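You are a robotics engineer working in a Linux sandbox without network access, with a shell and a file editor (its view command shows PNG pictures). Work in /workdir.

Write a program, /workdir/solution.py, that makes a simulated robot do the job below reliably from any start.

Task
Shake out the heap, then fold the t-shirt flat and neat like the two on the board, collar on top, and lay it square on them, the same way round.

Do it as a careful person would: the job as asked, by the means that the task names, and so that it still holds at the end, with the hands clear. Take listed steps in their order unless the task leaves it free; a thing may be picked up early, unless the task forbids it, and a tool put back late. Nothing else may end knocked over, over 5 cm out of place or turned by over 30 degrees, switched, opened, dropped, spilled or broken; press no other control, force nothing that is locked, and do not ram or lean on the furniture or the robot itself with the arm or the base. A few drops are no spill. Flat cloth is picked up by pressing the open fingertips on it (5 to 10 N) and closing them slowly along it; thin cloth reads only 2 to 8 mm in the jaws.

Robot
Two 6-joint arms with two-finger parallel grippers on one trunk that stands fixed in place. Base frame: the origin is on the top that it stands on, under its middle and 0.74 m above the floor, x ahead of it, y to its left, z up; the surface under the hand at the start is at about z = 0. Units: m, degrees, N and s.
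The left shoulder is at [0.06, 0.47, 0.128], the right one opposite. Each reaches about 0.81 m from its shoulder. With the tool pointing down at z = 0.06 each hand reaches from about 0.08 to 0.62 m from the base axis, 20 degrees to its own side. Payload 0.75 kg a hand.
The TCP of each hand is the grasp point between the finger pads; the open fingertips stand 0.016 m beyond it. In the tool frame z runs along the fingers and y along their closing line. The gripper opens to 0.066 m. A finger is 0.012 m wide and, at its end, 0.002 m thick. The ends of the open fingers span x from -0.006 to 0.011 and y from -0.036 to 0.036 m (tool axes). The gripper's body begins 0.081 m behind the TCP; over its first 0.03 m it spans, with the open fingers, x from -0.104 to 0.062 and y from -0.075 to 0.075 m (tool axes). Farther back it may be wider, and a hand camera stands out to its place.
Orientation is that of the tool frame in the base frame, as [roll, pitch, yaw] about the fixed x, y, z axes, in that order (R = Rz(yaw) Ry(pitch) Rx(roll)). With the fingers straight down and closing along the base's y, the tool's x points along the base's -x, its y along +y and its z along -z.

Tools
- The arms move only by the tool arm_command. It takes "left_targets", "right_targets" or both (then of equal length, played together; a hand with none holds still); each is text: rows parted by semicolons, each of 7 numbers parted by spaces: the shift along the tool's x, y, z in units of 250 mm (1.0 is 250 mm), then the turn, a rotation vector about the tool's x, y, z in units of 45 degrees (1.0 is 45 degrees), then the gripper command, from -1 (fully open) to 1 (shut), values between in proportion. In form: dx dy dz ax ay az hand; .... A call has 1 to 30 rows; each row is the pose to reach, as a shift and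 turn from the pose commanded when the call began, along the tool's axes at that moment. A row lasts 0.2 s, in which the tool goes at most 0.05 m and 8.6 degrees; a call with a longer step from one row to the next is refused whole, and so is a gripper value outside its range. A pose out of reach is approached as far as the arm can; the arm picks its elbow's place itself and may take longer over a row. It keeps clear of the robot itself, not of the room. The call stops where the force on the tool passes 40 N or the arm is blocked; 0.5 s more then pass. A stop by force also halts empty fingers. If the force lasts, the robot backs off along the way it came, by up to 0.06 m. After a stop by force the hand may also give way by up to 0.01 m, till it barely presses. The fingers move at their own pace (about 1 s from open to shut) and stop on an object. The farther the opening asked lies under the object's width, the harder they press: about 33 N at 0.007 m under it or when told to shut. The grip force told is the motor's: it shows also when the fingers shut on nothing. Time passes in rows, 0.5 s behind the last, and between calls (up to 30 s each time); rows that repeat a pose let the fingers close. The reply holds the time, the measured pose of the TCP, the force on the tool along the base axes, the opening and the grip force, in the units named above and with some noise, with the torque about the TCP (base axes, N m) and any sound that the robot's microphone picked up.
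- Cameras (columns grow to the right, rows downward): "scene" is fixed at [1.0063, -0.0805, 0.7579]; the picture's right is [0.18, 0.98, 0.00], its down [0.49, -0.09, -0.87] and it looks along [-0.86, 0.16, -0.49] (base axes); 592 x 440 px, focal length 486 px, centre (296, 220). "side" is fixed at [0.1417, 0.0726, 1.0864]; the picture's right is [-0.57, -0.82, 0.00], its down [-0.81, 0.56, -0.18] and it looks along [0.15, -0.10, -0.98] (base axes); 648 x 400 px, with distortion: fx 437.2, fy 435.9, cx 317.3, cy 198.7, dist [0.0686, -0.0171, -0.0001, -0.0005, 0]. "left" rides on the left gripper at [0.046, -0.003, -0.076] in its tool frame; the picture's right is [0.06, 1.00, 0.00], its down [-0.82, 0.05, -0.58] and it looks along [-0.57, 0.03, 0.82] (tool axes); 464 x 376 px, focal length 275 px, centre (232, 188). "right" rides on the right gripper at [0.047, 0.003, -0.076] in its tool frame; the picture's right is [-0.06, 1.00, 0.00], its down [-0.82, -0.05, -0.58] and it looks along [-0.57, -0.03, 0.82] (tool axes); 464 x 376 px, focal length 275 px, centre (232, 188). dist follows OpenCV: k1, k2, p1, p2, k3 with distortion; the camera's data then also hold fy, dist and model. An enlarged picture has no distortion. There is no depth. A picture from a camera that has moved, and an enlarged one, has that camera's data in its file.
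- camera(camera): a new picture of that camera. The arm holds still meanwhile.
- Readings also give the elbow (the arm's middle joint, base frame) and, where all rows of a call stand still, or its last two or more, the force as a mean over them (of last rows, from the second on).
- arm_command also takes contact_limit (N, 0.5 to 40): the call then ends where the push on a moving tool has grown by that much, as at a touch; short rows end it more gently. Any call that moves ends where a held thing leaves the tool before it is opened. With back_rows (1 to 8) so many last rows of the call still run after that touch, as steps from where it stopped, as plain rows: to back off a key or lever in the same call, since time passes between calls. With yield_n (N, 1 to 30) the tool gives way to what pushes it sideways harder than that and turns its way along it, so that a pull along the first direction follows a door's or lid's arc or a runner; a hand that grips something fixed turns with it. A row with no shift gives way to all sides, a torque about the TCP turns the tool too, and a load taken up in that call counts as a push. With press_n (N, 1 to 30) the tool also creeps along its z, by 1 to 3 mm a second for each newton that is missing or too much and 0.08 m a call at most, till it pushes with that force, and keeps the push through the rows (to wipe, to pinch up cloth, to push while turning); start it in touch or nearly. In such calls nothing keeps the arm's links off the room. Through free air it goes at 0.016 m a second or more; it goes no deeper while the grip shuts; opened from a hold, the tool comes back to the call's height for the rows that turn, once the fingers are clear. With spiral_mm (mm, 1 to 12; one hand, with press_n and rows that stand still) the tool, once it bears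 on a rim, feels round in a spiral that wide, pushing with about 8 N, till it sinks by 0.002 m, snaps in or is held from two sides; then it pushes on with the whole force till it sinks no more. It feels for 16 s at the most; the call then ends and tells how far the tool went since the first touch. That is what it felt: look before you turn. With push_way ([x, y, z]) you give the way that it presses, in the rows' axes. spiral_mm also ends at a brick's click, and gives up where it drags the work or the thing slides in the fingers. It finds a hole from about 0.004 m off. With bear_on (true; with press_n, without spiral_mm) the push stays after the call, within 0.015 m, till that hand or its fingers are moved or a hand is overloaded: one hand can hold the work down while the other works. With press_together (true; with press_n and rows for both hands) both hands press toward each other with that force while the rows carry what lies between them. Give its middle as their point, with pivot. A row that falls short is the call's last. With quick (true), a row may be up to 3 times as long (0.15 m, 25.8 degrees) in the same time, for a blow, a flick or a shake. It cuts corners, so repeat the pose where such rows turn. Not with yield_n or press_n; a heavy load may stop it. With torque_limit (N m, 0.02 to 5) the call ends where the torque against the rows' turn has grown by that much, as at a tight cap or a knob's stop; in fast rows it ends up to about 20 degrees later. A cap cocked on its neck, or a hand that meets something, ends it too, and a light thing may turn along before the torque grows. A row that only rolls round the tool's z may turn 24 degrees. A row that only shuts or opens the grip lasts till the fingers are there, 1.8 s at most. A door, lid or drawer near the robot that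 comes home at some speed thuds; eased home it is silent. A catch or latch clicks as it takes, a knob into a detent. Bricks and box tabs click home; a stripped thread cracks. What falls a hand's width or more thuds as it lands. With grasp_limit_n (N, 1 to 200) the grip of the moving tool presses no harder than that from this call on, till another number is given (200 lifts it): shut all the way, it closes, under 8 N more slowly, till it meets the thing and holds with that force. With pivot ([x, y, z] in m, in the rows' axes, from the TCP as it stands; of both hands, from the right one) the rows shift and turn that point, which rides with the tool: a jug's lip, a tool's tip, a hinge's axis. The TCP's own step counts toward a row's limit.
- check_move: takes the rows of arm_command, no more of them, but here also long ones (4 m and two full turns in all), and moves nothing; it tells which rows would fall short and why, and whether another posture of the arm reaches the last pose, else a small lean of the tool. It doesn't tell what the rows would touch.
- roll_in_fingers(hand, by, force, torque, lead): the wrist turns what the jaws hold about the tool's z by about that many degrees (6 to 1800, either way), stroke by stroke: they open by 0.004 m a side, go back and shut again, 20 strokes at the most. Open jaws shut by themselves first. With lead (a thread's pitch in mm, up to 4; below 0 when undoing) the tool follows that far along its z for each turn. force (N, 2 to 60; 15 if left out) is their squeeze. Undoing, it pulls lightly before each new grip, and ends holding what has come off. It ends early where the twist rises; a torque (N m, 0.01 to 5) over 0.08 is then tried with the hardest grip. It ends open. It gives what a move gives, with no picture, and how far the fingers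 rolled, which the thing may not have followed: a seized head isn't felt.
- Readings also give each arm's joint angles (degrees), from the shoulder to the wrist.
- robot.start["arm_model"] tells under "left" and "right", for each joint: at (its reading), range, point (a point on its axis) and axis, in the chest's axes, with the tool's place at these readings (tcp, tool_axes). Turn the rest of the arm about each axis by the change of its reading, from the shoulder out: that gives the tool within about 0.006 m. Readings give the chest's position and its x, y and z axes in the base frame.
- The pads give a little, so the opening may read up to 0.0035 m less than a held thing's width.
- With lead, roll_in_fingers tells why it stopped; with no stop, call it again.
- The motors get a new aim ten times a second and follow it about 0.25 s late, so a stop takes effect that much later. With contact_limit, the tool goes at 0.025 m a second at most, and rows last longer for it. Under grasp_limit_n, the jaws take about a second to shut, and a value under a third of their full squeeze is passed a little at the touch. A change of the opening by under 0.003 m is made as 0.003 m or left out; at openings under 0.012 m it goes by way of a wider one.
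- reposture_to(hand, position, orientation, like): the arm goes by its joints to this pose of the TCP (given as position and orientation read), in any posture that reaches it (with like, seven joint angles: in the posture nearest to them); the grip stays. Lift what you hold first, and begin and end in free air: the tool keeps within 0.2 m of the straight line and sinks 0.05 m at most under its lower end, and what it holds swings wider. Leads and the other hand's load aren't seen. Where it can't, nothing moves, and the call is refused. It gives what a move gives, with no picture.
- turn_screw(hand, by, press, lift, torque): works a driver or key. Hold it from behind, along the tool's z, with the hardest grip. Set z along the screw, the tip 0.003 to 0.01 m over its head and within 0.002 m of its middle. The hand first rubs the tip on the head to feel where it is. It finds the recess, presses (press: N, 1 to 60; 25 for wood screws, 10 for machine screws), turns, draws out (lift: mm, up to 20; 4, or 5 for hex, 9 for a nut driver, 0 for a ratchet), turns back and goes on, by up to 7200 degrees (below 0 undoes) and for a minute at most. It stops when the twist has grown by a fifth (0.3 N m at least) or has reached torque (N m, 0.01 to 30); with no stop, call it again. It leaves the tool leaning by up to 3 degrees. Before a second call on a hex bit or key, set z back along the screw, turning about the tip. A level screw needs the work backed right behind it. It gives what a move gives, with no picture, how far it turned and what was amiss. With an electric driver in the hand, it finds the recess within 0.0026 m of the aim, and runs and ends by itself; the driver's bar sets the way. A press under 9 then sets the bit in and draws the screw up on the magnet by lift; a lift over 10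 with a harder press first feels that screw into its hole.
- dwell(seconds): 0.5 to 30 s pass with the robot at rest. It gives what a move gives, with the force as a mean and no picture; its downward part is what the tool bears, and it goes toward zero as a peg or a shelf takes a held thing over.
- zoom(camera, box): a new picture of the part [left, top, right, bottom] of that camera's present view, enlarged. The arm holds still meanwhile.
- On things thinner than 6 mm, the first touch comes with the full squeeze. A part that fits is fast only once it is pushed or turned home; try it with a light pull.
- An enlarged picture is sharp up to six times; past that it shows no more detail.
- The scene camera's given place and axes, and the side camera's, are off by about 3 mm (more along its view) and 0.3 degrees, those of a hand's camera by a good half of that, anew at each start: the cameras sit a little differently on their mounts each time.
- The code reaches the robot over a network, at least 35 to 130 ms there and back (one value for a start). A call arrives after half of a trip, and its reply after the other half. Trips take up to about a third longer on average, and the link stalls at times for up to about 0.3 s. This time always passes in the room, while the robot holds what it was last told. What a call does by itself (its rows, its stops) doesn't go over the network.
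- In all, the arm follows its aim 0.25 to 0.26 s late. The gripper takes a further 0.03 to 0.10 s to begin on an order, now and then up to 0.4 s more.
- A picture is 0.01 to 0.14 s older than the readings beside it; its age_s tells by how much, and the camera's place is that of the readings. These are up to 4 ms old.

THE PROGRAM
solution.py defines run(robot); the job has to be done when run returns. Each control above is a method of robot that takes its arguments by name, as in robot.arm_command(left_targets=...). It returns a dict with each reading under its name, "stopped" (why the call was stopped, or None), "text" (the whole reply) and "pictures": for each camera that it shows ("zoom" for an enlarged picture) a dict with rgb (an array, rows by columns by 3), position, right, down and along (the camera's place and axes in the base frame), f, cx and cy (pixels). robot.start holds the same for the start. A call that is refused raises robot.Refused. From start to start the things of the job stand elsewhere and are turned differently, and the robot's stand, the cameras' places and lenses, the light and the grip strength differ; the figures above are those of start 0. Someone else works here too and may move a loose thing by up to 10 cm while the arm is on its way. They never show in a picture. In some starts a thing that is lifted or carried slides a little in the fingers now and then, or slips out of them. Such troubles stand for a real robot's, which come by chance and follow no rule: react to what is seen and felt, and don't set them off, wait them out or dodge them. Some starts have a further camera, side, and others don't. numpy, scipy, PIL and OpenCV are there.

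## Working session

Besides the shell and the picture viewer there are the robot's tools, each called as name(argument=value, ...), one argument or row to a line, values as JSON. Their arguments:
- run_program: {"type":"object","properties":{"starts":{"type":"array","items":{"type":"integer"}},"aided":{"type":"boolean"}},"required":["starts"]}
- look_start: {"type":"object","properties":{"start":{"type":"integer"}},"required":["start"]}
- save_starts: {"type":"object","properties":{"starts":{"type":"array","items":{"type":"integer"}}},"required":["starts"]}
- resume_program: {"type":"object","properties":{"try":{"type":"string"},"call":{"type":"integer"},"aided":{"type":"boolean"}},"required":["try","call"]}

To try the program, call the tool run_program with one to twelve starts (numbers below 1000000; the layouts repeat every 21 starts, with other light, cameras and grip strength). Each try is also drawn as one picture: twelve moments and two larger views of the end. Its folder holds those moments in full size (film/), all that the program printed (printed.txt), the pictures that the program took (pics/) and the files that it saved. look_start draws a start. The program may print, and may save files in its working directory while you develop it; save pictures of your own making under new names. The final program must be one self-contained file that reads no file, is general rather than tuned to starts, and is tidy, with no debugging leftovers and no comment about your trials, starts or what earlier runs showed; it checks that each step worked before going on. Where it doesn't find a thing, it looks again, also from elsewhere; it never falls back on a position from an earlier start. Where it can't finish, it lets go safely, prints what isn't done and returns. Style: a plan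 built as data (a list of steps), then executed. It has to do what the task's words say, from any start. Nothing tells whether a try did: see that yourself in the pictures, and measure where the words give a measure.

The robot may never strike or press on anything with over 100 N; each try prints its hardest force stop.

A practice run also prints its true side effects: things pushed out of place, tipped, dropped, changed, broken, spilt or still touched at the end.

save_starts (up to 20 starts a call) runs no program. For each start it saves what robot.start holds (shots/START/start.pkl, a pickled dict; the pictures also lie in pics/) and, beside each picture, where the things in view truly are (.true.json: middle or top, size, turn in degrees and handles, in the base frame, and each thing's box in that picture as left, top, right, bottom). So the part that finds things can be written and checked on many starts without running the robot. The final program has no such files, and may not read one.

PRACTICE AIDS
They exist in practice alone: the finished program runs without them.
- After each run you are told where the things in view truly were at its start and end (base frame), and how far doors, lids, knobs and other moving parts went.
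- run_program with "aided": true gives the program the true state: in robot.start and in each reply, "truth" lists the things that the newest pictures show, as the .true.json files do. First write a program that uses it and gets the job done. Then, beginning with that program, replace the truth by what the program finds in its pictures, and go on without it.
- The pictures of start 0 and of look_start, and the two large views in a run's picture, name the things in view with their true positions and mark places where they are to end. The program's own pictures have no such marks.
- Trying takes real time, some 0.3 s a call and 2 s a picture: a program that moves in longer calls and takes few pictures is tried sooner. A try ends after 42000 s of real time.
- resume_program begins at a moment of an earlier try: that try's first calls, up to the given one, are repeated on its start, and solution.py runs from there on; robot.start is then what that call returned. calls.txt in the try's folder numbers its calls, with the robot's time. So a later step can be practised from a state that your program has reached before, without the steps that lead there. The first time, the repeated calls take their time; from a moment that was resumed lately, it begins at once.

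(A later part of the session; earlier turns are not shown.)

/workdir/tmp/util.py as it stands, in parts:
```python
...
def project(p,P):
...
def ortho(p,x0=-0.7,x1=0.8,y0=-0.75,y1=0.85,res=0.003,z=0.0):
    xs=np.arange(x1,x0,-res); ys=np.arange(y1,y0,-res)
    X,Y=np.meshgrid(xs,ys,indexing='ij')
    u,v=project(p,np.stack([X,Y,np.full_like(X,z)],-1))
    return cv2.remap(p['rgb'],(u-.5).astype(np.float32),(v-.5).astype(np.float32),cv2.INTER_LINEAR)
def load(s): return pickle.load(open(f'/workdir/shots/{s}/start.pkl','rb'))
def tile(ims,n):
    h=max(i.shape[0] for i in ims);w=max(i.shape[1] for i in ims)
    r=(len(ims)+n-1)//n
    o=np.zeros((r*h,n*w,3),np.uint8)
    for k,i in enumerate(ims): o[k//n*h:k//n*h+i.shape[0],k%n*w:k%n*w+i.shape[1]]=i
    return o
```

```bash
cd /workdir; cat dev/lib0.py; cat dev/e3.py; cat tmp/util.py
```

```text
import time, json, pickle
import numpy as np, cv2
from scipy.spatial.transform import Rotation as Rot, Slerp

SH = {'left': np.array([0.06, 0.47, 0.128]), 'right': np.array([0.06, -0.47, 0.128])}
def unit(v):
    v = np.asarray(v, float); return v / np.linalg.norm(v)
def rpy(o): return Rot.from_euler('xyz', o, degrees=True).as_matrix()
def frame(z, x):
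    z = unit(z); x = np.asarray(x, float); x = unit(x - z * (x @ z))
    return np.stack([x, np.cross(z, x), z], 1)
def down(az, tilt=0.0, roll=0.0):
    """fingers down, leaning outward by tilt toward azimuth az; camera side toward -az, then rolled"""
    a = np.radians(az); t = np.radians(tilt)
    h = np.array([np.cos(a), np.sin(a), 0])
    z = h * np.sin(t) + np.array([0, 0, -np.cos(t)])
    x = -h * np.cos(t) + np.array([0, 0, -np.sin(t)])
    return frame(z, x) @ Rot.from_euler('z', roll, degrees=True).as_matrix()
def azim(hand, p):
    d = np.asarray(p)[:2] - SH[hand][:2]; return np.degrees(np.arctan2(d[1], d[0]))
def project(p, P):
    P = np.asarray(P, float) - np.asarray(p['position'])
    z = P @ np.asarray(p['along']); x = P @ np.asarray(p['right']) / z; y = P @ np.asarray(p['down']) / z
    if p.get('dist') is not None:
        k1, k2, p1, p2, k3 = p['dist']; r = x * x + y * y; s = 1 + k1 * r + k2 * r * r + k3 * r ** 3
        x, y = x * s + 2 * p1 * x * y + p2 * (r + 2 * x * x), y * s + p1 * (r + 2 * y * y) + 2 * p2 * x * y
    return np.stack([p['f'] * x + p['cx'], p.get('fy', p['f']) * y + p['cy']], -1)

LOG = open('log.txt', 'w')
def say(*a): print(*a, file=LOG, flush=True)
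def planar_ok(h, p, tilt, margin=0.012):
    r = np.linalg.norm(np.asarray(p)[:2] - SH[h][:2]) - 0.2 * np.sin(np.radians(tilt)); z = p[2] - 0.128 + 0.2 * np.cos(np.radians(tilt))
    d = np.hypot(r, z)
    if d > 0.6058 - margin or d < 0.12: return False
    a1 = np.degrees(np.arctan2(r, z) - np.arccos((0.3058 ** 2 + d * d - 0.09) / (2 * 0.3058 * d)))
    a2 = np.degrees(np.arctan2(r, z) + np.arccos((0.09 + d * d - 0.3058 ** 2) / (2 * 0.3 * d)))
    return -100 < a1 - 11.22 < 67 and 5 < 180 - tilt - a2 < 122
def min_tilt(h, p, pref=0):
    for t in sorted(range(0, 140, 2), key=lambda t: abs(t - pref)):
        if planar_ok(h, p, t): return t
    say('UNREACHABLE', h, p); return pref

class Bot:
    def __init__(s, robot):
        s.r = robot; s.last = robot.start; s.t0 = time.time(); s.n = 0
        s.cams = dict(robot.start.get('pictures', {}))
        s.p = {}; s.R = {}; s.g = {}
        for h in SH:
            s.sync(h); s.g[h] = -1.0 if s.last[h + '_opening'] > 0.03 else 1.0
    def pos(s, h): return np.array(s.last[h + '_position'])
    def rot(s, h): return rpy(s.last[h + '_orientation'])
    def sync(s, h): s.p[h] = s.pos(h); s.R[h] = s.rot(h)
    def log(s, tag, hs=SH):
        L = s.last; o = f"[{s.n} t={L['time_s']:.1f} w={time.time()-s.t0:.0f}] {tag} stop={L['stopped']}"
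        for h in hs:
            o += f"\n    {h[0]} cmd={np.round(s.p[h],3).tolist()} p={L[h+'_position']} dR={np.round(np.degrees(Rot.from_matrix(s.rot(h)@s.R[h].T).as_rotvec()),1).tolist()} F={L[h+'_contact_force']} op={L[h+'_opening']} gf={L[h+'_grip_force']} q={L[h+'_joint angles']}"
        say(o)
    def truth(s):
        for t in s.last.get('truth', []) or []:
            if 'shirt' in t['name'] and 'tub' not in t['name']: say('   TRUTH', t)
    def call(s, name, **k):
        s.n += 1
        r = getattr(s.r, name)(**k)
        if 'left_position' in r: s.last = r
        return r
    def rows(s, paths, tag='', **k):
        """paths: hand -> list of (p,R,g)"""
        n = max(len(v) for v in paths.values())
        paths = {h: list(v) + [v[-1]] * (n - len(v)) for h, v in paths.items()}
        for i in range(0, n, 30):
            a = {}
            for h, v in paths.items():
                t = []
                for p, R, g in v[i:i + 30]:
                    d = s.R[h].T @ (p - s.p[h]) / 0.25
                    w = Rot.from_matrix(s.R[h].T @ R).as_rotvec() / (np.pi / 4)
                    t.append(' '.join(f'{x:.5f}' for x in [*d, *w, g]))
                a[h + '_targets'] = '; '.join(t)
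            r = s.call('arm_command', **a, **k)
            for h, v in paths.items():
                s.p[h], s.R[h], s.g[h] = v[i:i + 30][-1]
            s.log(tag, paths)
            if r['stopped']:
                say(r['text'][:600])
                for h in paths: s.sync(h)
                return r
        return r
    def line(s, h, ways, step=0.04, turn=7.5, n=None):
        out = []; p0, R0, g0 = s.p[h], s.R[h], s.g[h]
        for w in ways:
            p1 = p0 if w[0] is None else np.asarray(w[0], float); R1 = R0 if len(w) < 2 or w[1] is None else w[1]
            g = g0 if len(w) < 3 else w[2]
            rv = Rot.from_matrix(R0.T @ R1).as_rotvec()
            m = n or max(1, int(np.ceil(max(np.linalg.norm(p1 - p0) / step, np.degrees(np.linalg.norm(rv)) / turn))))
            for j in range(1, m + 1):
                out.append((p0 + (p1 - p0) * j / m, R0 @ Rot.from_rotvec(rv * j / m).as_matrix(), g))
            p0, R0, g0 = p1, R1, g
        return out
    def go(s, h, p=None, R=None, g=None, step=0.04, turn=7.5, **k):
        return s.rows({h: s.line(h, [(p, R, s.g[h] if g is None else g)], step, turn)}, 'go', **k)
    def both(s, L, Rr, step=0.04, turn=7.5, **k):
        n = max(len(s.line('left', [L], step, turn)), len(s.line('right', [Rr], step, turn)))
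        return s.rows({'left': s.line('left', [L], n=n), 'right': s.line('right', [Rr], n=n)}, 'both', **k)
    def grip(s, h, g, n=1, **k):
        return s.rows({h: [(s.p[h], s.R[h], g)] * n}, 'grip', **k)
    def repost(s, h, p, R, **k):
        r = s.call('reposture_to', hand=h, position=[float(x) for x in p], orientation=[float(x) for x in Rot.from_matrix(R).as_euler('xyz', degrees=True)], **k)
        s.p[h] = np.array(p, float); s.R[h] = R; s.log('repost', [h]); return r
    def cam(s, c):
        r = s.call('camera', camera=c); s.cams[c] = r['pictures'][c]; say(f'[{s.n} w={time.time()-s.t0:.0f}] cam', c); s.truth(); return s.cams[c]
    def zoom(s, c, P, rad):
        p = s.cams[c]; uv = project(p, P); k = rad * p['f'] / ((np.asarray(P) - p['position']) @ p['along'])
        H, W = p['rgb'].shape[:2]
        box = [max(0, uv[0] - k), max(0, uv[1] - k), min(W, uv[0] + k), min(H, uv[1] + k)]
        if box[2] - box[0] < 10 or box[3] - box[1] < 10: return None
        r = s.call('zoom', camera=c, box=[int(x) for x in box]); say(f'[{s.n} w={time.time()-s.t0:.0f}] zoom', c, r['pictures']['zoom']['rgb'].shape); s.truth()
        return r['pictures']['zoom']

    def state(s, h):
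        R = s.R[h]; p = s.p[h]; a = np.radians(azim(h, p)); hz = np.array([np.cos(a), np.sin(a), 0])
        t = np.degrees(np.arctan2(R[:, 2] @ hz, -R[2, 2])); D = down(np.degrees(a), t).T @ R
        return np.array([*p, t, np.degrees(np.arctan2(D[1, 0], D[0, 0]))])
    def play(s, ways, tag='', speed=1.0, **k):
        """ways: list of {hand: (p, tilt, roll, g)} (+ 'n': rows); poses lie in the arm's plane"""
        hs = [h for h in SH if any(h in w for w in ways)]
        cur = {h: s.state(h) for h in hs}; g = {h: s.g[h] for h in hs}; out = {h: [] for h in hs}
        pose = lambda h, v: (v[:3].copy(), down(azim(h, v[:3]), v[3], v[4]))
        last = {h: (s.p[h], s.R[h]) for h in hs}
        for w in ways:
            to = {}
            for h in hs:
                to[h] = cur[h].copy()
                if h in w:
                    p, t, r, gg = (list(w[h]) + [None] * 4)[:4]
                    if p is not None: to[h][:3] = p
                    to[h][3] = min_tilt(h, to[h][:3], to[h][3] if t is None else t)
                    if r is not None: to[h][4] = r
                    if gg is not None: g[h] = gg
            n = w.get('n', 1); sp = w.get('speed', speed)
            while True:
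                ok = True; seg = {}
                for h in hs:
                    seg[h] = [pose(h, cur[h] + (to[h] - cur[h]) * j / n) for j in range(1, n + 1)]
                    for a, c in zip([last[h]] + seg[h], seg[h]):
                        if np.linalg.norm(a[0] - c[0]) > 0.048 * sp or np.degrees(Rot.from_matrix(a[1].T @ c[1]).magnitude()) > 8.3 * max(1, sp if n < 40 else 3): ok = False
                if ok: break
                n += 1
            for h in hs:
                out[h] += [(p, R, g[h]) for p, R in seg[h]]; last[h] = seg[h][-1]; cur[h] = to[h]
        if max([speed] + [w.get('speed', 0) for w in ways]) > 1: k['quick'] = True
        return s.rows(out, tag, **k)
    def T(s):
        for t in s.last.get('truth', []) or []:
            if t['name'] == 'junior t-shirt': s.tt = t
        return s.tt
    def look(s):
        s.cam('scene'); s.cam('side'); return s.T()
def run(robot):
    b = Bot(robot)
    key = round(float(robot.start['pictures']['scene']['position'][0]), 3), round(float(robot.start['pictures']['scene']['position'][1]), 3)
    V = VARIANTS[key]; say('variant', V)
    T = b.T(); c = np.array(T['centre']); other = {'left': 'right', 'right': 'left'}
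    PARK = {'left': [0.3, 0.5, 0.3], 'right': [0.25, -0.45, 0.3]}
    def pinch(h, P, cdir=None, g0=-1):
        P = np.array([P[0], P[1], 0.024]); t = min_tilt(h, P + [0, 0, 0.1]); roll = 0
        if t == 0 and cdir is not None:
            roll = (azim(h, P) + 90 - np.degrees(np.arctan2(cdir[1], cdir[0])) + 90) % 180 - 90
        b.play([{h: (P + [0, 0, 0.13], t, roll, g0), 'speed': 2.5}, {h: (P + [0, 0, 0.02], t), 'speed': 1}, {h: (P, t), 'n': 1}], 'pinch-down')
        R = b.R[h]
        b.rows({h: [(P, R, g0)] * 4 + [(P, R, g) for g in np.linspace(g0, 1, 5)[1:]] + [(P, R, 1)] * 2}, 'pinch', press_n=7, push_way=[float(x) for x in R.T @ [0, 0, -1]])
        b.p[h] = b.pos(h) - [0, 0, 0.003]
        b.cam(h)
    def hang(h, H, extra=None):
        p = b.p[h]
        w = [{h: (p + [0, 0, 0.15], None, None)}, {h: (p * 0.4 + np.array(H) * 0.6 + [0, 0, 0.05], 70, 0), 'speed': 1.7}, {h: (H, 105, 0), 'speed': 1.7}]
        if extra: w[0].update(extra[0]); w[1].update(extra[1])
        b.play(w, 'lift')
        H = np.array(H); w = []
        for i in range(3): w += [{h: (H - [0, 0, 0.14], 100), 'speed': 3.1}, {h: (H, 105), 'speed': 3.1}]
        b.play(w + [{h: (H,), 'n': 2}], 'shake')
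        T = b.look(); K = np.array(T['own_corners'] + [T['neck']])
        say('HANG dist', np.round(np.linalg.norm(K - b.pos(h), axis=1), 3), 'z', K[:, 2])
        return K
    def rope(h, K, A, B, zend):
        L = b.pos(h)[2] - K[:, 2].min() + 0.02; A = np.array(A); B = np.array(B)
        b.play([{h: ([*A, min(L + 0.01, 0.66)], 90)}, {h: ([*B, zend], 45)}], 'rope')
        T = b.look(); return np.array(T['own_corners'] + [T['neck']])
    def airgrab(h, P):
        P = np.array(P); P[2] = max(P[2], 0.085); a = np.radians(azim(h, P)); d = np.array([np.cos(a), np.sin(a), 0])
        b.play([{h: (P - d * 0.12 + [0, 0, 0.02], 80, 0, -1), 'speed': 2.5}], 'air-pre')
        b.cam(h)
        b.play([{h: (P + d * 0.015 + [0, 0, 0.005], 80), 'n': 3}, {h: (None,), 'n': 1}, {h: (None, None, None, 1), 'n': 6}], 'air-grab')
        b.cam(h); b.look()
    def letgo(h):
        a = np.radians(azim(h, b.p[h])); d = np.array([np.cos(a), np.sin(a), 0])
        return [{h: (None, None, None, -1), 'n': 4}, {h: (b.p[h] - d * 0.1 + [0, 0, 0.04 if b.p[h][2] < 0.5 else 0], None), 'speed': 2}]
    def spread_lay(D):
        y0 = 0.08; z = 0.52
        b.play([{'left': ([0.3, y0 + D * 0.4, z], 75, 0), 'right': ([0.3, y0 - D * 0.4, z], 75, 0), 'speed': 1.5}, {'left': ([0.3, y0 + D / 2, z], 75), 'right': ([0.3, y0 - D / 2, z], 75)}], 'spread')
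        b.look(); w = []
        W = lambda x, z, t: {'left': ([x, y0 + D / 2, z], t), 'right': ([x, y0 - D / 2, z], t)}
        for i in range(2): w += [dict(W(0.3, z - 0.13, 75), speed=3), dict(W(0.3, z, 75), speed=3)]
        b.play(w + [dict(W(0.3, z, 75), n=2)], 'shake2'); b.look()
        b.play([W(0.45, 0.46, 75), W(0.36, 0.3, 60), W(0.1, 0.05, 40)], 'lay'); b.look()
        l, r = letgo('left'), letgo('right')
        b.play([{**l[0], **r[0]}, {'left': (b.p['left'] + [0, 0.02, 0.15],), 'right': (b.p['right'] + [0, -0.02, 0.15],), 'speed': 2}, {'left': (PARK['left'], 0), 'right': (PARK['right'], 0), 'speed': 3}], 'release')
        b.look(); b.zoom('side', [0.25, 0.08, 0], 0.3); b.zoom('scene', [0.25, 0.08, 0], 0.3)
    # heap
    if V['heap'] == 'top':
        P = np.array([c[0], c[1] - 0.005, V['z']])
        b.play([{'right': (P * [1, 1, 0] + [0, 0, 0.24], 0, 0), 'speed': 2.5}, {'right': (P, 0)}, {'right': (None, None, None, 1), 'n': 7}], 'heap')
        b.cam('right')
    else:
        K = np.array(T['own_corners']); k = K[V['k']]; d = unit(c[:2] - k[:2])
        b.play([{'right': ([k[0], k[1], 0.26], 0, 0), 'speed': 2.5}], 'over')
        pinch('right', k[:2] + d * 0.015, [-d[1], d[0]])
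    HR, HL = [0.24, 0.0, 0.70], [0.24, 0.02, 0.70]
    K = hang('right', HR)
    for h in ('left', 'right'):
        o = other[h]
        if V['mode'] == 'table':
            if h == 'left': K = rope(o, K, [0.27, 0.06], [0.15, -0.22], 0.2)
            else: K = rope(o, K, [0.2, -0.06], [0.25, 0.3], 0.25)
            i = np.argmax(np.linalg.norm(K - b.pos(o), axis=1)); d = unit((b.pos(o) - K[i])[:2]); say('tip', i)
            L = np.linalg.norm(K[i] - b.pos(o))
            pinch(h, K[i][:2] + d * 0.02, [-d[1], d[0]] if V['across'] else d)
        else:
            i = np.argmin(K[:, 2]); L = np.linalg.norm(K[i] - b.pos(o))
            if V['mode'] == 'pair' and h == 'right':
                j = np.argmin(np.linalg.norm(K[:4] - b.pos(o), axis=1)); i = j ^ 1; L = np.linalg.norm(K[i] - b.pos(o)) + 0.02
            elif V['mode'] == 'pair':
                i = min(V['pair'], key=lambda i: K[i, 2])
            say('tip', i, L)
            airgrab(h, K[i] + [0, 0, 0.025])
        if h == 'left':
            b.play(letgo('right'), 'letgo')
            K = hang('left', HL, [{'right': (b.p['right'] + [0, -0.1, 0],)}, {'right': ([0.2, -0.3, 0.3], 60, 0)}])
    spread_lay(min(L - 0.03, 0.58))
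    print('done', V, b.T()['lies_open'])
import pickle,numpy as np,cv2,json
def project(p,P):
    P=np.asarray(P,float)-np.asarray(p['position'])
    z=P@np.asarray(p['along']); x=P@np.asarray(p['right'])/z; y=P@np.asarray(p['down'])/z
    if p.get('dist') is not None:
        k1,k2,p1,p2,k3=p['dist']; r=x*x+y*y; s=1+k1*r+k2*r*r+k3*r**3
        bad=r>1.5
        x,y=x*s+2*p1*x*y+p2*(r+2*x*x), y*s+p1*(r+2*y*y)+2*p2*x*y
        z=np.where(bad,-1,z)
    u=p['f']*x+p['cx']; v=p.get('fy',p['f'])*y+p['cy']
    return np.where(z>0,u,-1e4),np.where(z>0,v,-1e4)
def ortho(p,x0=-0.7,x1=0.8,y0=-0.75,y1=0.85,res=0.003,z=0.0):
    xs=np.arange(x1,x0,-res); ys=np.arange(y1,y0,-res)
    X,Y=np.meshgrid(xs,ys,indexing='ij')
    u,v=project(p,np.stack([X,Y,np.full_like(X,z)],-1))
    return cv2.remap(p['rgb'],(u-.5).astype(np.float32),(v-.5).astype(np.float32),cv2.INTER_LINEAR)
def load(s): return pickle.load(open(f'/workdir/shots/{s}/start.pkl','rb'))
def tile(ims,n):
    h=max(i.shape[0] for i in ims);w=max(i.shape[1] for i in ims)
    r=(len(ims)+n-1)//n
    o=np.zeros((r*h,n*w,3),np.uint8)
    for k,i in enumerate(ims): o[k//n*h:k//n*h+i.shape[0],k%n*w:k%n*w+i.shape[1]]=i
    return o
```

View /workdir/start0/pics/000_scene.png

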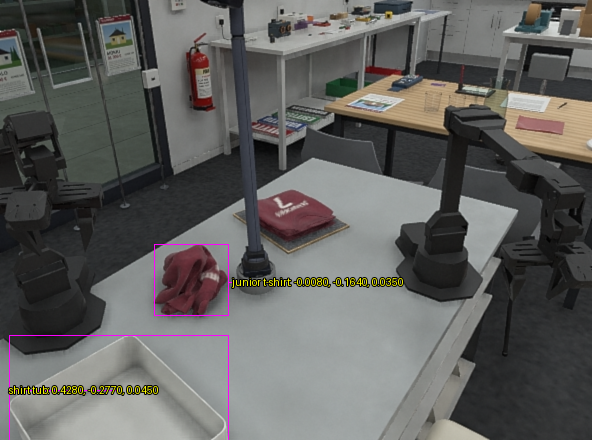

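View /workdir/start0/pics/000_side.png

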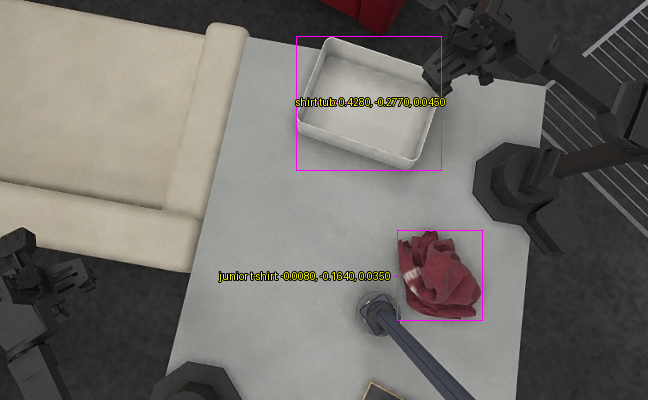

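```bash
cd /workdir; ls runs/006_start20 runs/006_start20/pics | head -120; cat runs/006_start20/calls.txt | cut -c1-150; cat tmp/show.py; cat shots/0/pics/*side*.true.json
```

```text
runs/006_start20:
calls.txt
film
film.png
log.txt
pics
printed.txt
solution.py

runs/006_start20/pics:
000_left.json
000_left.png
000_right.json
000_right.png
000_scene.json
000_scene.png
000_side.json
000_side.png
005_right.json
005_right.png
009_scene.json
009_scene.png
010_side.json
010_side.png
012_left.json
012_left.png
015_left.json
015_left.png
016_scene.json
016_scene.png
017_side.json
017_side.png
022_scene.json
022_scene.png
023_side.json
023_side.png
025_right.json
025_right.png
028_right.json
028_right.png
029_scene.json
029_scene.png
030_side.json
030_side.png
032_scene.json
032_scene.png
033_side.json
033_side.png
035_scene.json
035_scene.png
036_side.json
036_side.png
038_scene.json
038_scene.png
039_side.json
039_side.png
041_scene.json
041_scene.png
042_side.json
042_side.png
043_zoom.json
043_zoom.png
044_zoom.json
044_zoom.png
1 1.6 s arm_command
2 4.1 s arm_command
3 12.7 s arm_command
4 12.8 s camera
5 16.9 s arm_command
6 20.8 s arm_command
7 20.9 s camera
8 21.1 s camera
9 23.0 s arm_command
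10 23.1 s camera
11 27.0 s arm_command
12 27.1 s camera
13 27.2 s camera
14 27.4 s camera
15 29.8 s arm_command
16 33.0 s arm_command
17 37.2 s arm_command
18 37.4 s camera
19 37.5 s camera
20 38.7 s arm_command
21 38.9 s camera
22 42.7 s arm_command
23 42.8 s camera
24 42.9 s camera
25 43.1 s camera
26 44.7 s arm_command
27 44.8 s camera
28 45.0 s camera
29 47.1 s arm_command
30 47.2 s camera
31 47.4 s camera
32 51.4 s arm_command
33 51.7 s camera
34 51.9 s camera
35 55.7 s arm_command
36 55.8 s camera
37 56.0 s camera
38 56.1 s zoom
39 56.2 s zoom
import sys,glob,os,re
from util import *
def sheet(run,pat,scale=.5,n=6,out='o.png',sel=None):
    ims=[]
    fs=[f for f in sorted(glob.glob(f'/workdir/runs/{run}/pics/*.png')) if re.search(pat,os.path.basename(f)) and not os.path.basename(f).startswith('000')]
    if sel: fs=[fs[i] for i in sel if i<len(fs)]
    for f in fs:
        a=cv2.resize(cv2.imread(f),None,fx=scale,fy=scale,interpolation=cv2.INTER_AREA); cv2.putText(a,run[-2:]+':'+os.path.basename(f)[:-4],(3,14),0,.45,(0,255,255),1); ims.append(a)
    return ims
if __name__=='__main__':
    pat,scale,n=sys.argv[1],float(sys.argv[2]),int(sys.argv[3]); ims=[]
    for r in sys.argv[4:]:
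        ims+=sheet(r,pat,scale)
        while len(ims)%n: ims.append(np.zeros((1,1,3),np.uint8))
    cv2.imwrite('/workdir/tmp/o.png',tile(ims,n))
{"time_s": 0.0, "things": [{"name": "junior t-shirt", "centre": [-0.008, -0.164, 0.035], "corners": [[0.043, -0.254, 0.006], [0.108, -0.141, 0.01], [-0.041, -0.076, 0.01], [-0.132, -0.192, 0.004]], "top_z": 0.127, "own_corners": [[-0.068, -0.217, 0.002], [-0.027, -0.151, 0.001], [0.073, -0.221, 0.001], [-0.102, -0.155, 0.003]], "lies_open": 0.17, "neck": [0.094, -0.136, 0.002], "box": [397, 230, 482, 320]}, {"name": "shirt tub", "centre": [0.428, -0.277, 0.045], "size": [0.31, 0.235, 0.09], "yaw": 36.0, "tilt": 0, "foot_top_z": [0.0, 0.09], "box": [296, 36, 441, 170]}]}
```

View /workdir/runs/006_start20/film.png

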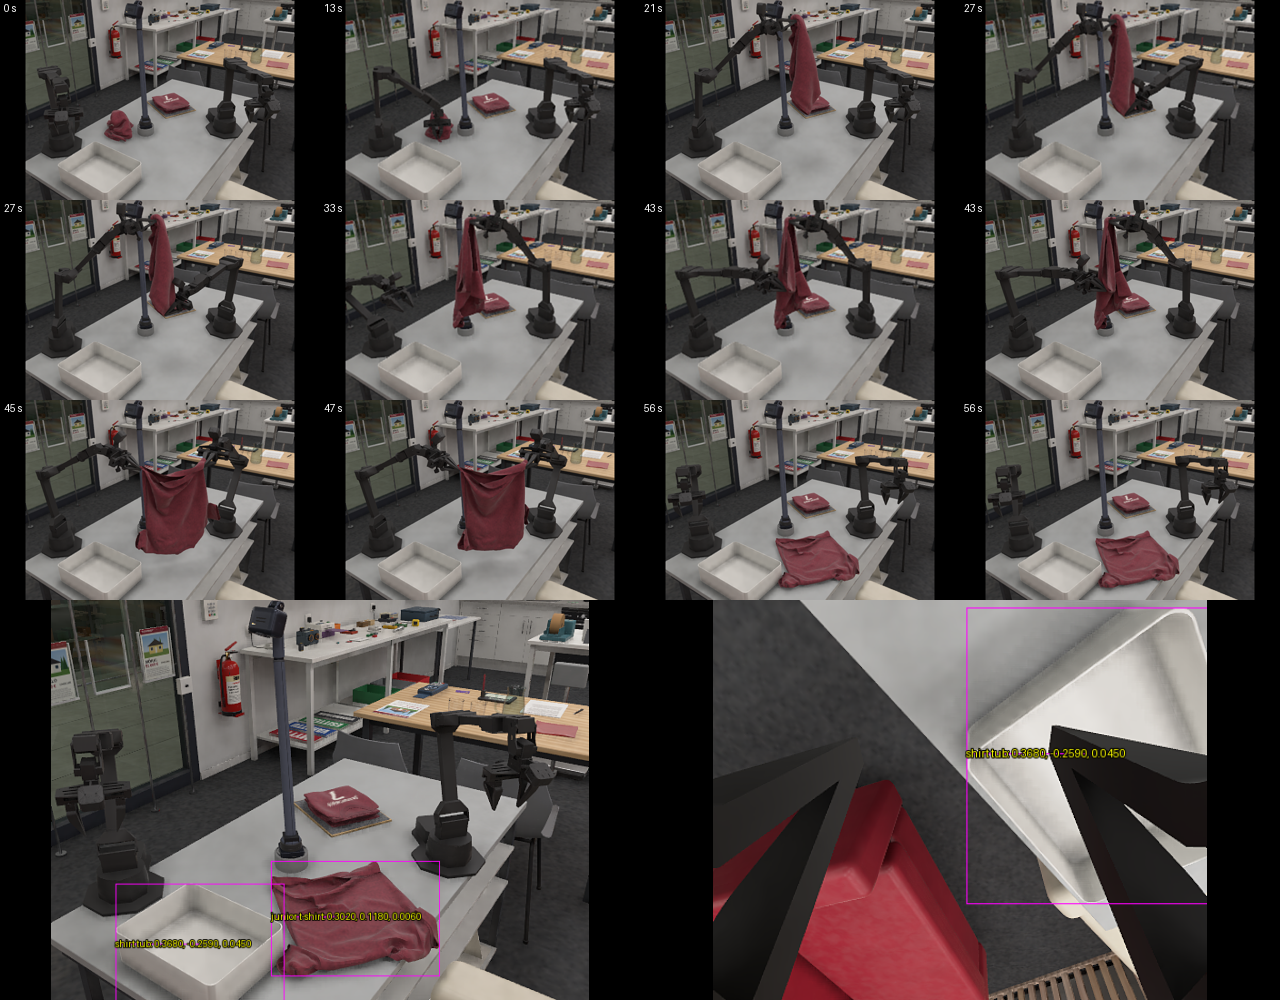

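View /workdir/runs/006_start20/pics/043_zoom.png

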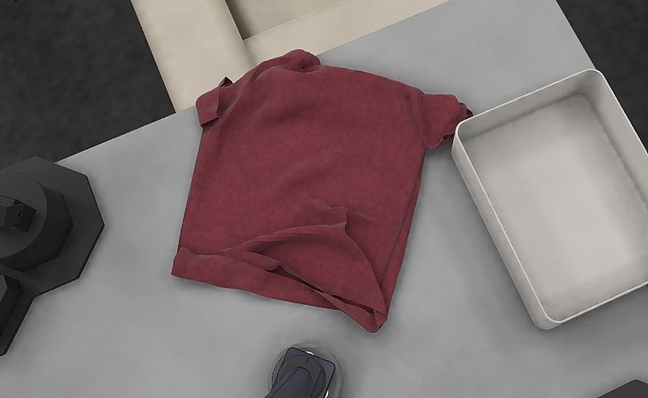

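```bash
cd /workdir/tmp; cat > v1.py <<'E'
from util import *
import glob,os
ims=[]
for r in sorted(glob.glob('/workdir/runs/006_*')):
    f=sorted(glob.glob(r+'/pics/*_side.png'))[-1]; p=json.load(open(f[:-3]+'json')); p['rgb']=cv2.imread(f)
    o=ortho(p,-.15,.65,-.35,.5,.0027); cv2.putText(o,r[-7:],(3,14),0,.5,(0,255,255),1); ims.append(o)
cv2.imwrite('o.png',tile(ims,4))
E
python3 v1.py; cat ../runs/006_start20/pics/042_side.json; python3 -c "
import pickle;s=pickle.load(open('/workdir/shots/0/start.pkl','rb'));print({k:v for k,v in s.items() if k not in('pictures','text')});print({k:(v if k!='rgb' else v.shape) for k,v in s['pictures']['side'].items()})"
```

```text
{"position": [0.0095, -0.1277, 1.0645], "right": [0.3506, -0.9365, 0.0], "down": [-0.9005, -0.3371, -0.2745], "along": [0.2571, 0.0963, -0.9616], "f": 407.2, "cx": 317.3, "cy": 198.7, "fy": 406.1, "dist": [0.0686, -0.0171, -0.0001, -0.0005, 0], "model": "radial", "age_s": 0.028}{'stopped': None, 'time_s': 0.0, 'left_position': [0.3944, 0.47, 0.2021], 'left_orientation': [179.9, -1.2, 179.8], 'left_contact_force': [-0.3, -0.1, -0.6], 'left_moment': [0.02, 0.02, -0.01], 'left_opening': 0.0661, 'left_grip_force': 0.2, 'left_joint angles': [0.1, -3.7, 0.0, 99.3, -0.1, 85.6, -0.2], 'left_elbow': [0.1001, 0.47, 0.4311], 'right_position': [0.3004, -0.3272, 0.3417], 'right_orientation': [-179.6, -0.9, 180.0], 'right_contact_force': [-0.2, 0.0, 1.3], 'right_moment': [0.01, 0.0, 0.01], 'right_opening': 0.0661, 'right_grip_force': 0.1, 'right_joint angles': [30.6, -10.7, 0.0, 79.7, 0.1, 112.0, 30.6], 'right_elbow': [0.0622, -0.4689, 0.4341], 'chest position': [0.0002, 0.0001, 0.1279], 'chest axes': [[1.0, 0.0002, 0.0], [-0.0002, 1.0, 0.0], [0.0, 0.0, 1.0]], 'arm_model': {'left': {'at': [0.08, -3.69, 0.0, 99.32, -0.13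, 85.56, -0.17], 'range': [[-175.0, 175.0], [-104.0, 70.0], [0.0, 0.0], [2.0, 178.0], [-175.0, 175.0], [-105.0, 126.0], [-175.0, 175.0]], 'point': [[0.06, 0.47, -0.048], [0.06, 0.47, 0.0], [0.06, 0.47, 0.0], [0.1001, 0.4699, 0.3032], [0.2992, 0.4697, 0.2836], [0.3987, 0.4696, 0.2738], [0.3965, 0.4698, 0.1691]], 'axis': [[0.0, 0.0, -1.0], [0.0013, 1.0, 0.0], [0.0, 0.0, 0.0], [0.0013, 1.0, 0.0], [-0.9952, 0.0013, 0.0982], [0.0015, 1.0, 0.0023], [0.0209, -0.0023, 0.9998]], 'slides': [False, False, False, False, False, False, False], 'tcp': [0.3946, 0.47, 0.0741], 'tool_axes': [[-0.9998, 0.0037, 0.0201], [0.0037, 1.0, 0.0022], [-0.0201, 0.0023, -0.9998]]}, 'right': {'at': [30.64, -10.71, 0.0, 79.69, 0.09, 112.01, 30.62], 'range': [[-175.0, 175.0], [-104.0, 70.0], [0.0, 0.0], [2.0, 178.0], [-175.0, 175.0], [-105.0, 126.0], [-175.0, 175.0]], 'point': [[0.06, -0.47, -0.048], [0.06, -0.47, 0.0], [0.06, -0.47, 0.0], [0.0624, -0.4686, 0.3059], [0.223, -0.3734, 0.3776], [0.3033, -0.3259, 0.4135], [0.3017, -0.3267, 0.3087]], 'axis': [[0.0, 0.0, 1.0], [-0.5096, 0.8604, 0.0], [0.0, 0.0, 0.0], [-0.5096, 0.8604, 0.0], [0.8032, 0.4757, 0.3586], [-0.5101, 0.8601, 0.0014], [-0.0156, -0.0076, -0.9998]], 'slides': [False, False, False, False, False, False, False], 'tcp': [0.3003, -0.3274, 0.2138], 'tool_axes': [[-0.9999, 0.0, 0.0149], [-0.0002, 1.0, -0.0076], [-0.0149, -0.0076, -0.9999]]}}}
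{'position': array([0.1417, 0.0726, 1.0864]), 'right': array([-0.5652, -0.8249,  0.    ]), 'down': array([-0.8115,  0.556 , -0.1796]), 'along': array([ 0.1481, -0.1015, -0.9837]), 'f': 437.2, 'cx': 317.3, 'cy': 198.7, 'fy': 435.9, 'dist': array([ 0.0686, -0.0171, -0.0001, -0.0005,  0.    ]), 'model': 'radial', 'age_s': 0.135, 'rgb': (400, 648, 3)}
```

View /workdir/tmp/o.png

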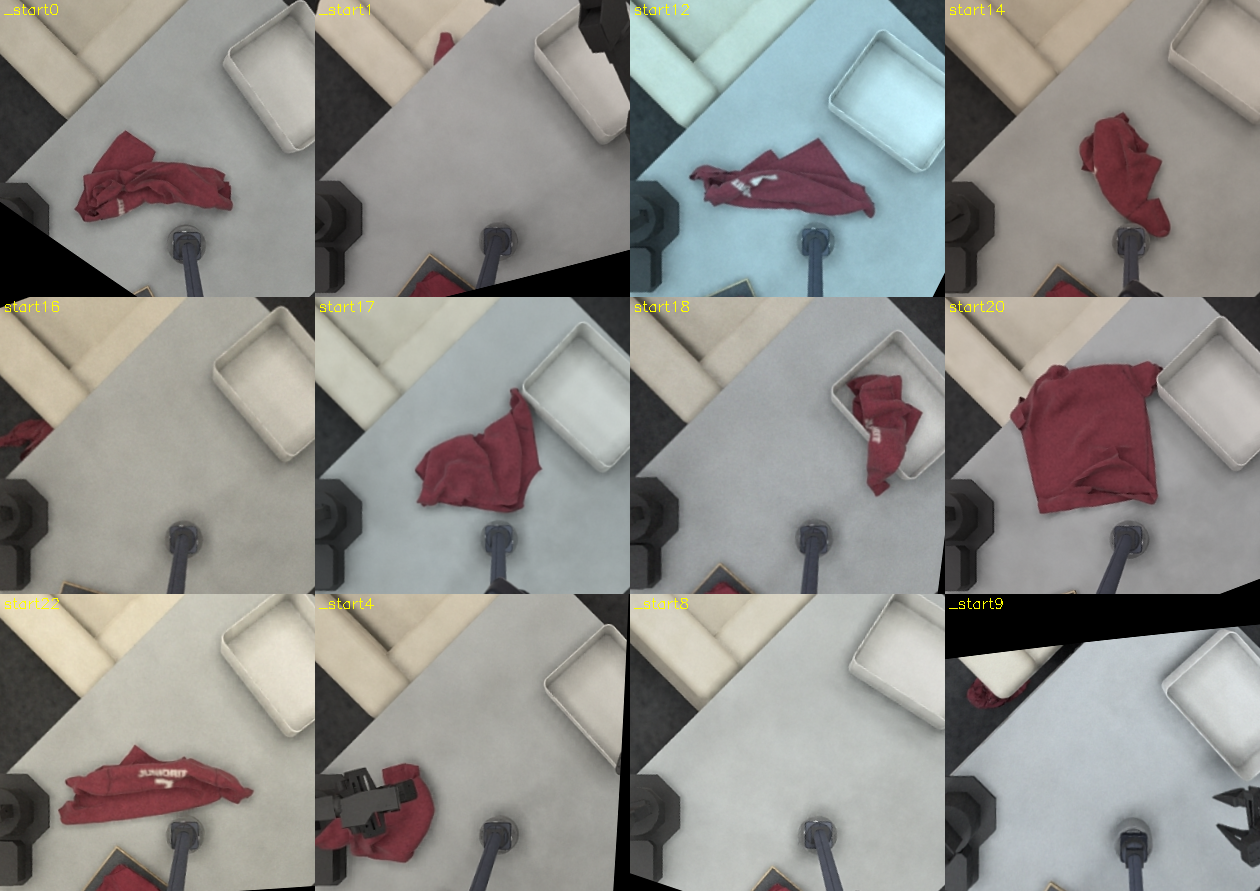

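```bash
cd /workdir/tmp; python3 - <<'E'
from util import *
import glob
ims=[]
for r in ('12','22','0','17'):
    fs=sorted(glob.glob(f'/workdir/runs/006_start{r}/pics/*_scene.png'))[1:]
    fs=[fs[i] for i in (0,len(fs)//2-1,-4,-3,-2)]
    for f in fs:
        p=json.load(open(f[:-3]+'json')); u,v=project(p,[.25,.05,.3]); im=cv2.copyMakeBorder(cv2.imread(f),200,200,200,200,0); u=int(u)+200; v=int(v)+200
        a=cv2.resize(im[v-180:v+180,u-170:u+170],None,fx=.8,fy=.8,interpolation=cv2.INTER_AREA); cv2.putText(a,r+':'+f[-13:-10],(3,14),0,.5,(0,255,255),1); ims.append(a)
cv2.imwrite('o.png',tile(ims,5))
E
for r in 12 22; do grep -h -E "variant|HANG|tip" ../runs/006_start$r/log.txt; grep -E "TRUTH" ../runs/006_start$r/log.txt | tail -7 | cut -c1-420 | awk 'NR==1||NR==7'; done
```

```text
variant {'heap': 'top', 'z': 0.11, 'mode': 'air'}
HANG dist [0.227 0.208 0.276 0.288 0.245] z [0.5   0.488 0.418 0.418 0.447]
tip 2 0.2756334341113212
HANG dist [0.437 0.322 0.035 0.197 0.012] z [0.252 0.375 0.659 0.489 0.694]
tip 0 0.4371845033850125
   TRUTH {'name': 'folded junior t-shirt', 'centre': [-0.281, 0.235, 0.04], 'size': [0.215, 0.244, 0.021], 'yaw': -65.0, 'tilt': 0, 'foot_top_z': [0.03, 0.05]}
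   TRUTH {'name': 'junior t-shirt', 'centre': [0.15, 0.109, 0.016], 'corners': [[0.146, -0.133, 0.01], [0.197, 0.318, 0.013], [0.105, 0.295, 0.029], [0.063, -0.149, 0.011]], 'top_z': 0.061, 'own_corners': [[0.083, -0.152, 0.002], [0.278, -0.008, 0.007], [0.166, 0.332, 0.001], [0.238, 0.13, 0.001]], 'lies_open': 0.34, 'neck': [0.111, 0.273, 0.018]}
variant {'heap': 'edge', 'k': 2, 'mode': 'pair', 'pair': [2, 3]}
HANG dist [0.461 0.287 0.022 0.446 0.226] z [0.237 0.411 0.693 0.253 0.478]
tip 3 0.4607850475004588
HANG dist [0.03  0.243 0.459 0.02  0.209] z [0.665 0.482 0.237 0.694 0.489]
tip 2 0.4787428909530916
   TRUTH {'name': 'folded junior t-shirt', 'centre': [-0.215, 0.145, 0.04], 'size': [0.215, 0.244, 0.021], 'yaw': -37.0, 'tilt': 0, 'foot_top_z': [0.03, 0.05]}
   TRUTH {'name': 'junior t-shirt', 'centre': [0.127, 0.102, 0.016], 'corners': [[0.118, -0.181, 0.004], [0.142, 0.324, 0.007], [0.03, 0.329, 0.014], [0.103, -0.173, 0.016]], 'top_z': 0.062, 'own_corners': [[0.065, 0.344, 0.002], [0.236, 0.138, 0.005], [0.115, -0.161, 0.001], [0.151, 0.311, 0.01]], 'lies_open': 0.36, 'neck': [0.195, 0.062, 0.008]}
```

View /workdir/tmp/o.png

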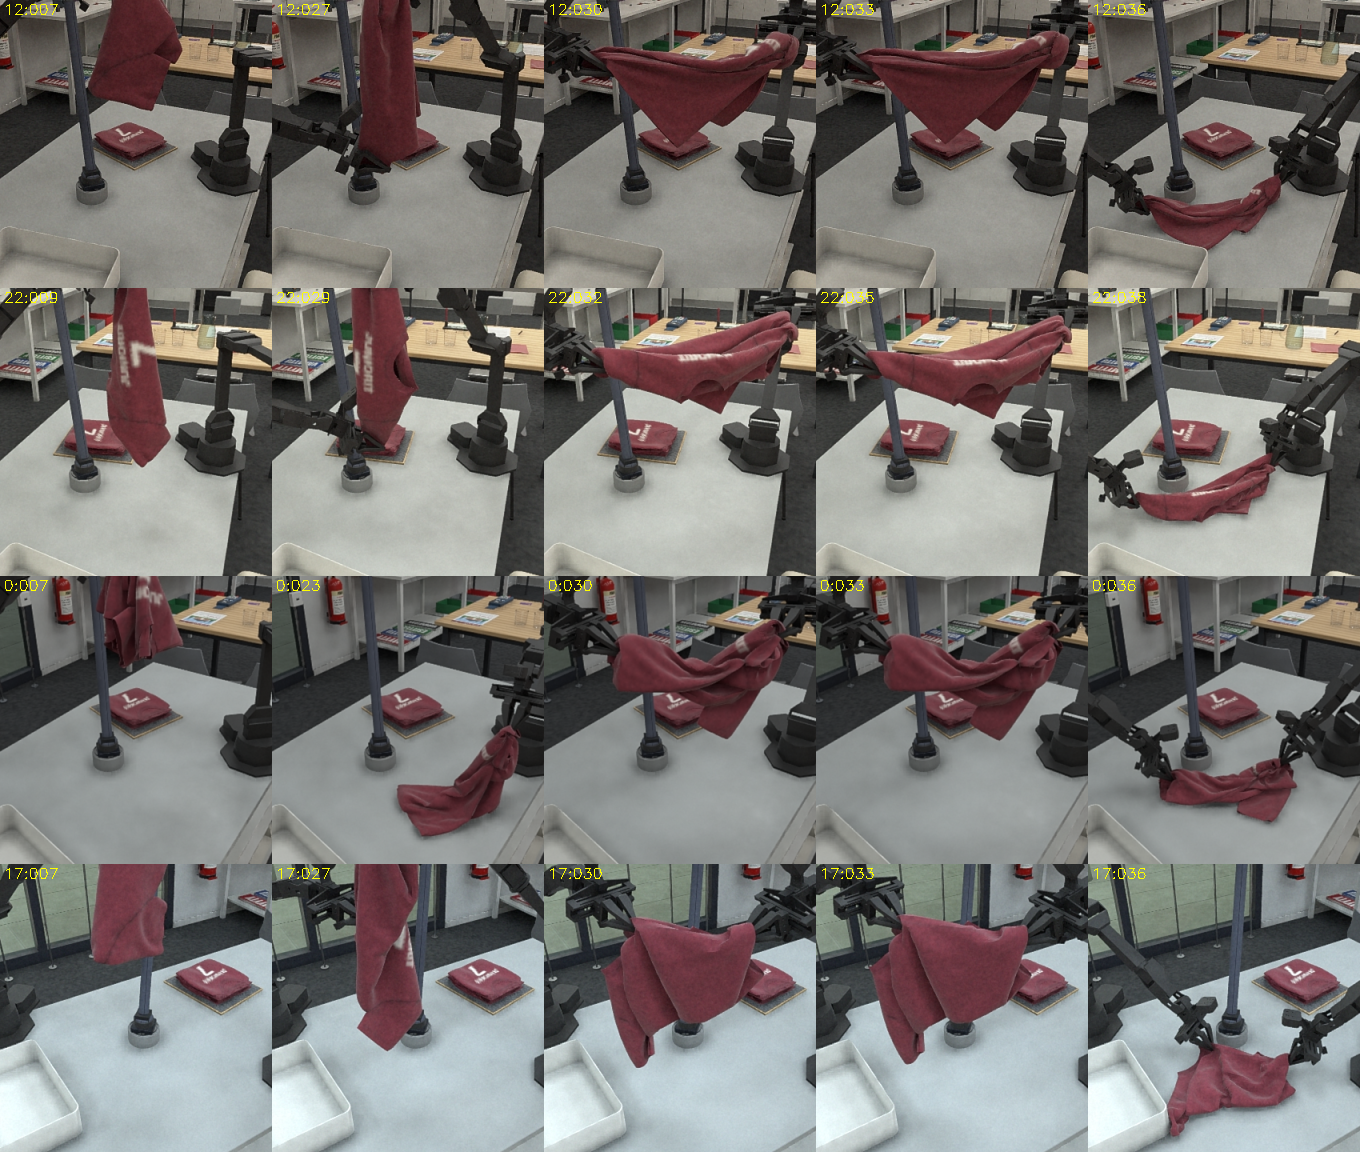

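```bash
cd /workdir; grep -l -i "check" runs/00[45]*/* 2>/dev/null | head; grep -h -i -A3 "check\|short" runs/004_start9/printed.txt | head -30; grep -h -B1 -A6 -i "short" runs/006_start*/log.txt | cut -c1-400 | head -30; cd tmp; cat > v2.py <<'E'
from util import *
import glob
ims=[]
for s in range(21):
    S=load(s); a=ortho(S['pictures']['side'],-.5,.7,-.6,.65,.005); b=ortho(S['pictures']['scene'],-.5,.7,-.6,.65,.005)
    a=np.where(a.sum(2,keepdims=True)==0,b//2+20,a)[...,::-1].copy()
    for k in np.arange(-.4,.7,.2):
        r=int((.7-k)/.005); c=int((.65-k)/.005); a[r,::3]=(0,255,255); a[::3,c]=(0,255,255)
    cv2.putText(a,str(s),(3,14),0,.5,(0,255,255),1); ims.append(a)
    th={}
    for f in glob.glob(f'/workdir/shots/{s}/pics/*.true.json'):
        for t in json.load(open(f))['things']: th[t['name']]=t
    print(s,[(k[:8],t['centre'][:2],t.get('yaw')) for k,t in th.items() if k!='junior t-shirt'])
cv2.imwrite('o.png',tile(ims,6))
E
python3 v2.py
```

```text
runs/005_start2/rec.pkl
runs/005_start3/rec.pkl
runs/005_start6/rec.pkl
0 [('shirt tu', [0.428, -0.277], 36.0)]
1 [('shirt tu', [0.446, -0.274], 38.0)]
2 [('shirt tu', [0.463, -0.283], 43.0)]
3 [('shirt tu', [0.436, -0.32], 59.0)]
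4 [('shirt tu', [0.355, -0.306], 42.0)]
5 [('shirt tu', [0.37, -0.245], 48.0)]
6 [('shirt tu', [0.391, -0.333], 49.0)]
7 [('shirt tu', [0.371, -0.277], 50.0)]
8 [('shirt tu', [0.458, -0.271], 57.0)]
9 [('shirt tu', [0.372, -0.26], 42.0)]
10 [('shirt tu', [0.382, -0.238], 52.0)]
11 [('shirt tu', [0.349, -0.273], 48.0)]
12 [('shirt tu', [0.362, -0.221], 53.0)]
13 [('shirt tu', [0.421, -0.289], 22.0)]
14 [('shirt tu', [0.495, -0.285], 54.0)]
15 [('shirt tu', [0.475, -0.32], 38.0)]
16 [('shirt tu', [0.395, -0.258], 40.0)]
17 [('shirt tu', [0.364, -0.245], 47.0)]
18 [('shirt tu', [0.341, -0.228], 42.0)]
19 [('shirt tu', [0.34, -0.235], 37.0)]
20 [('shirt tu', [0.368, -0.259], 44.0)]
```

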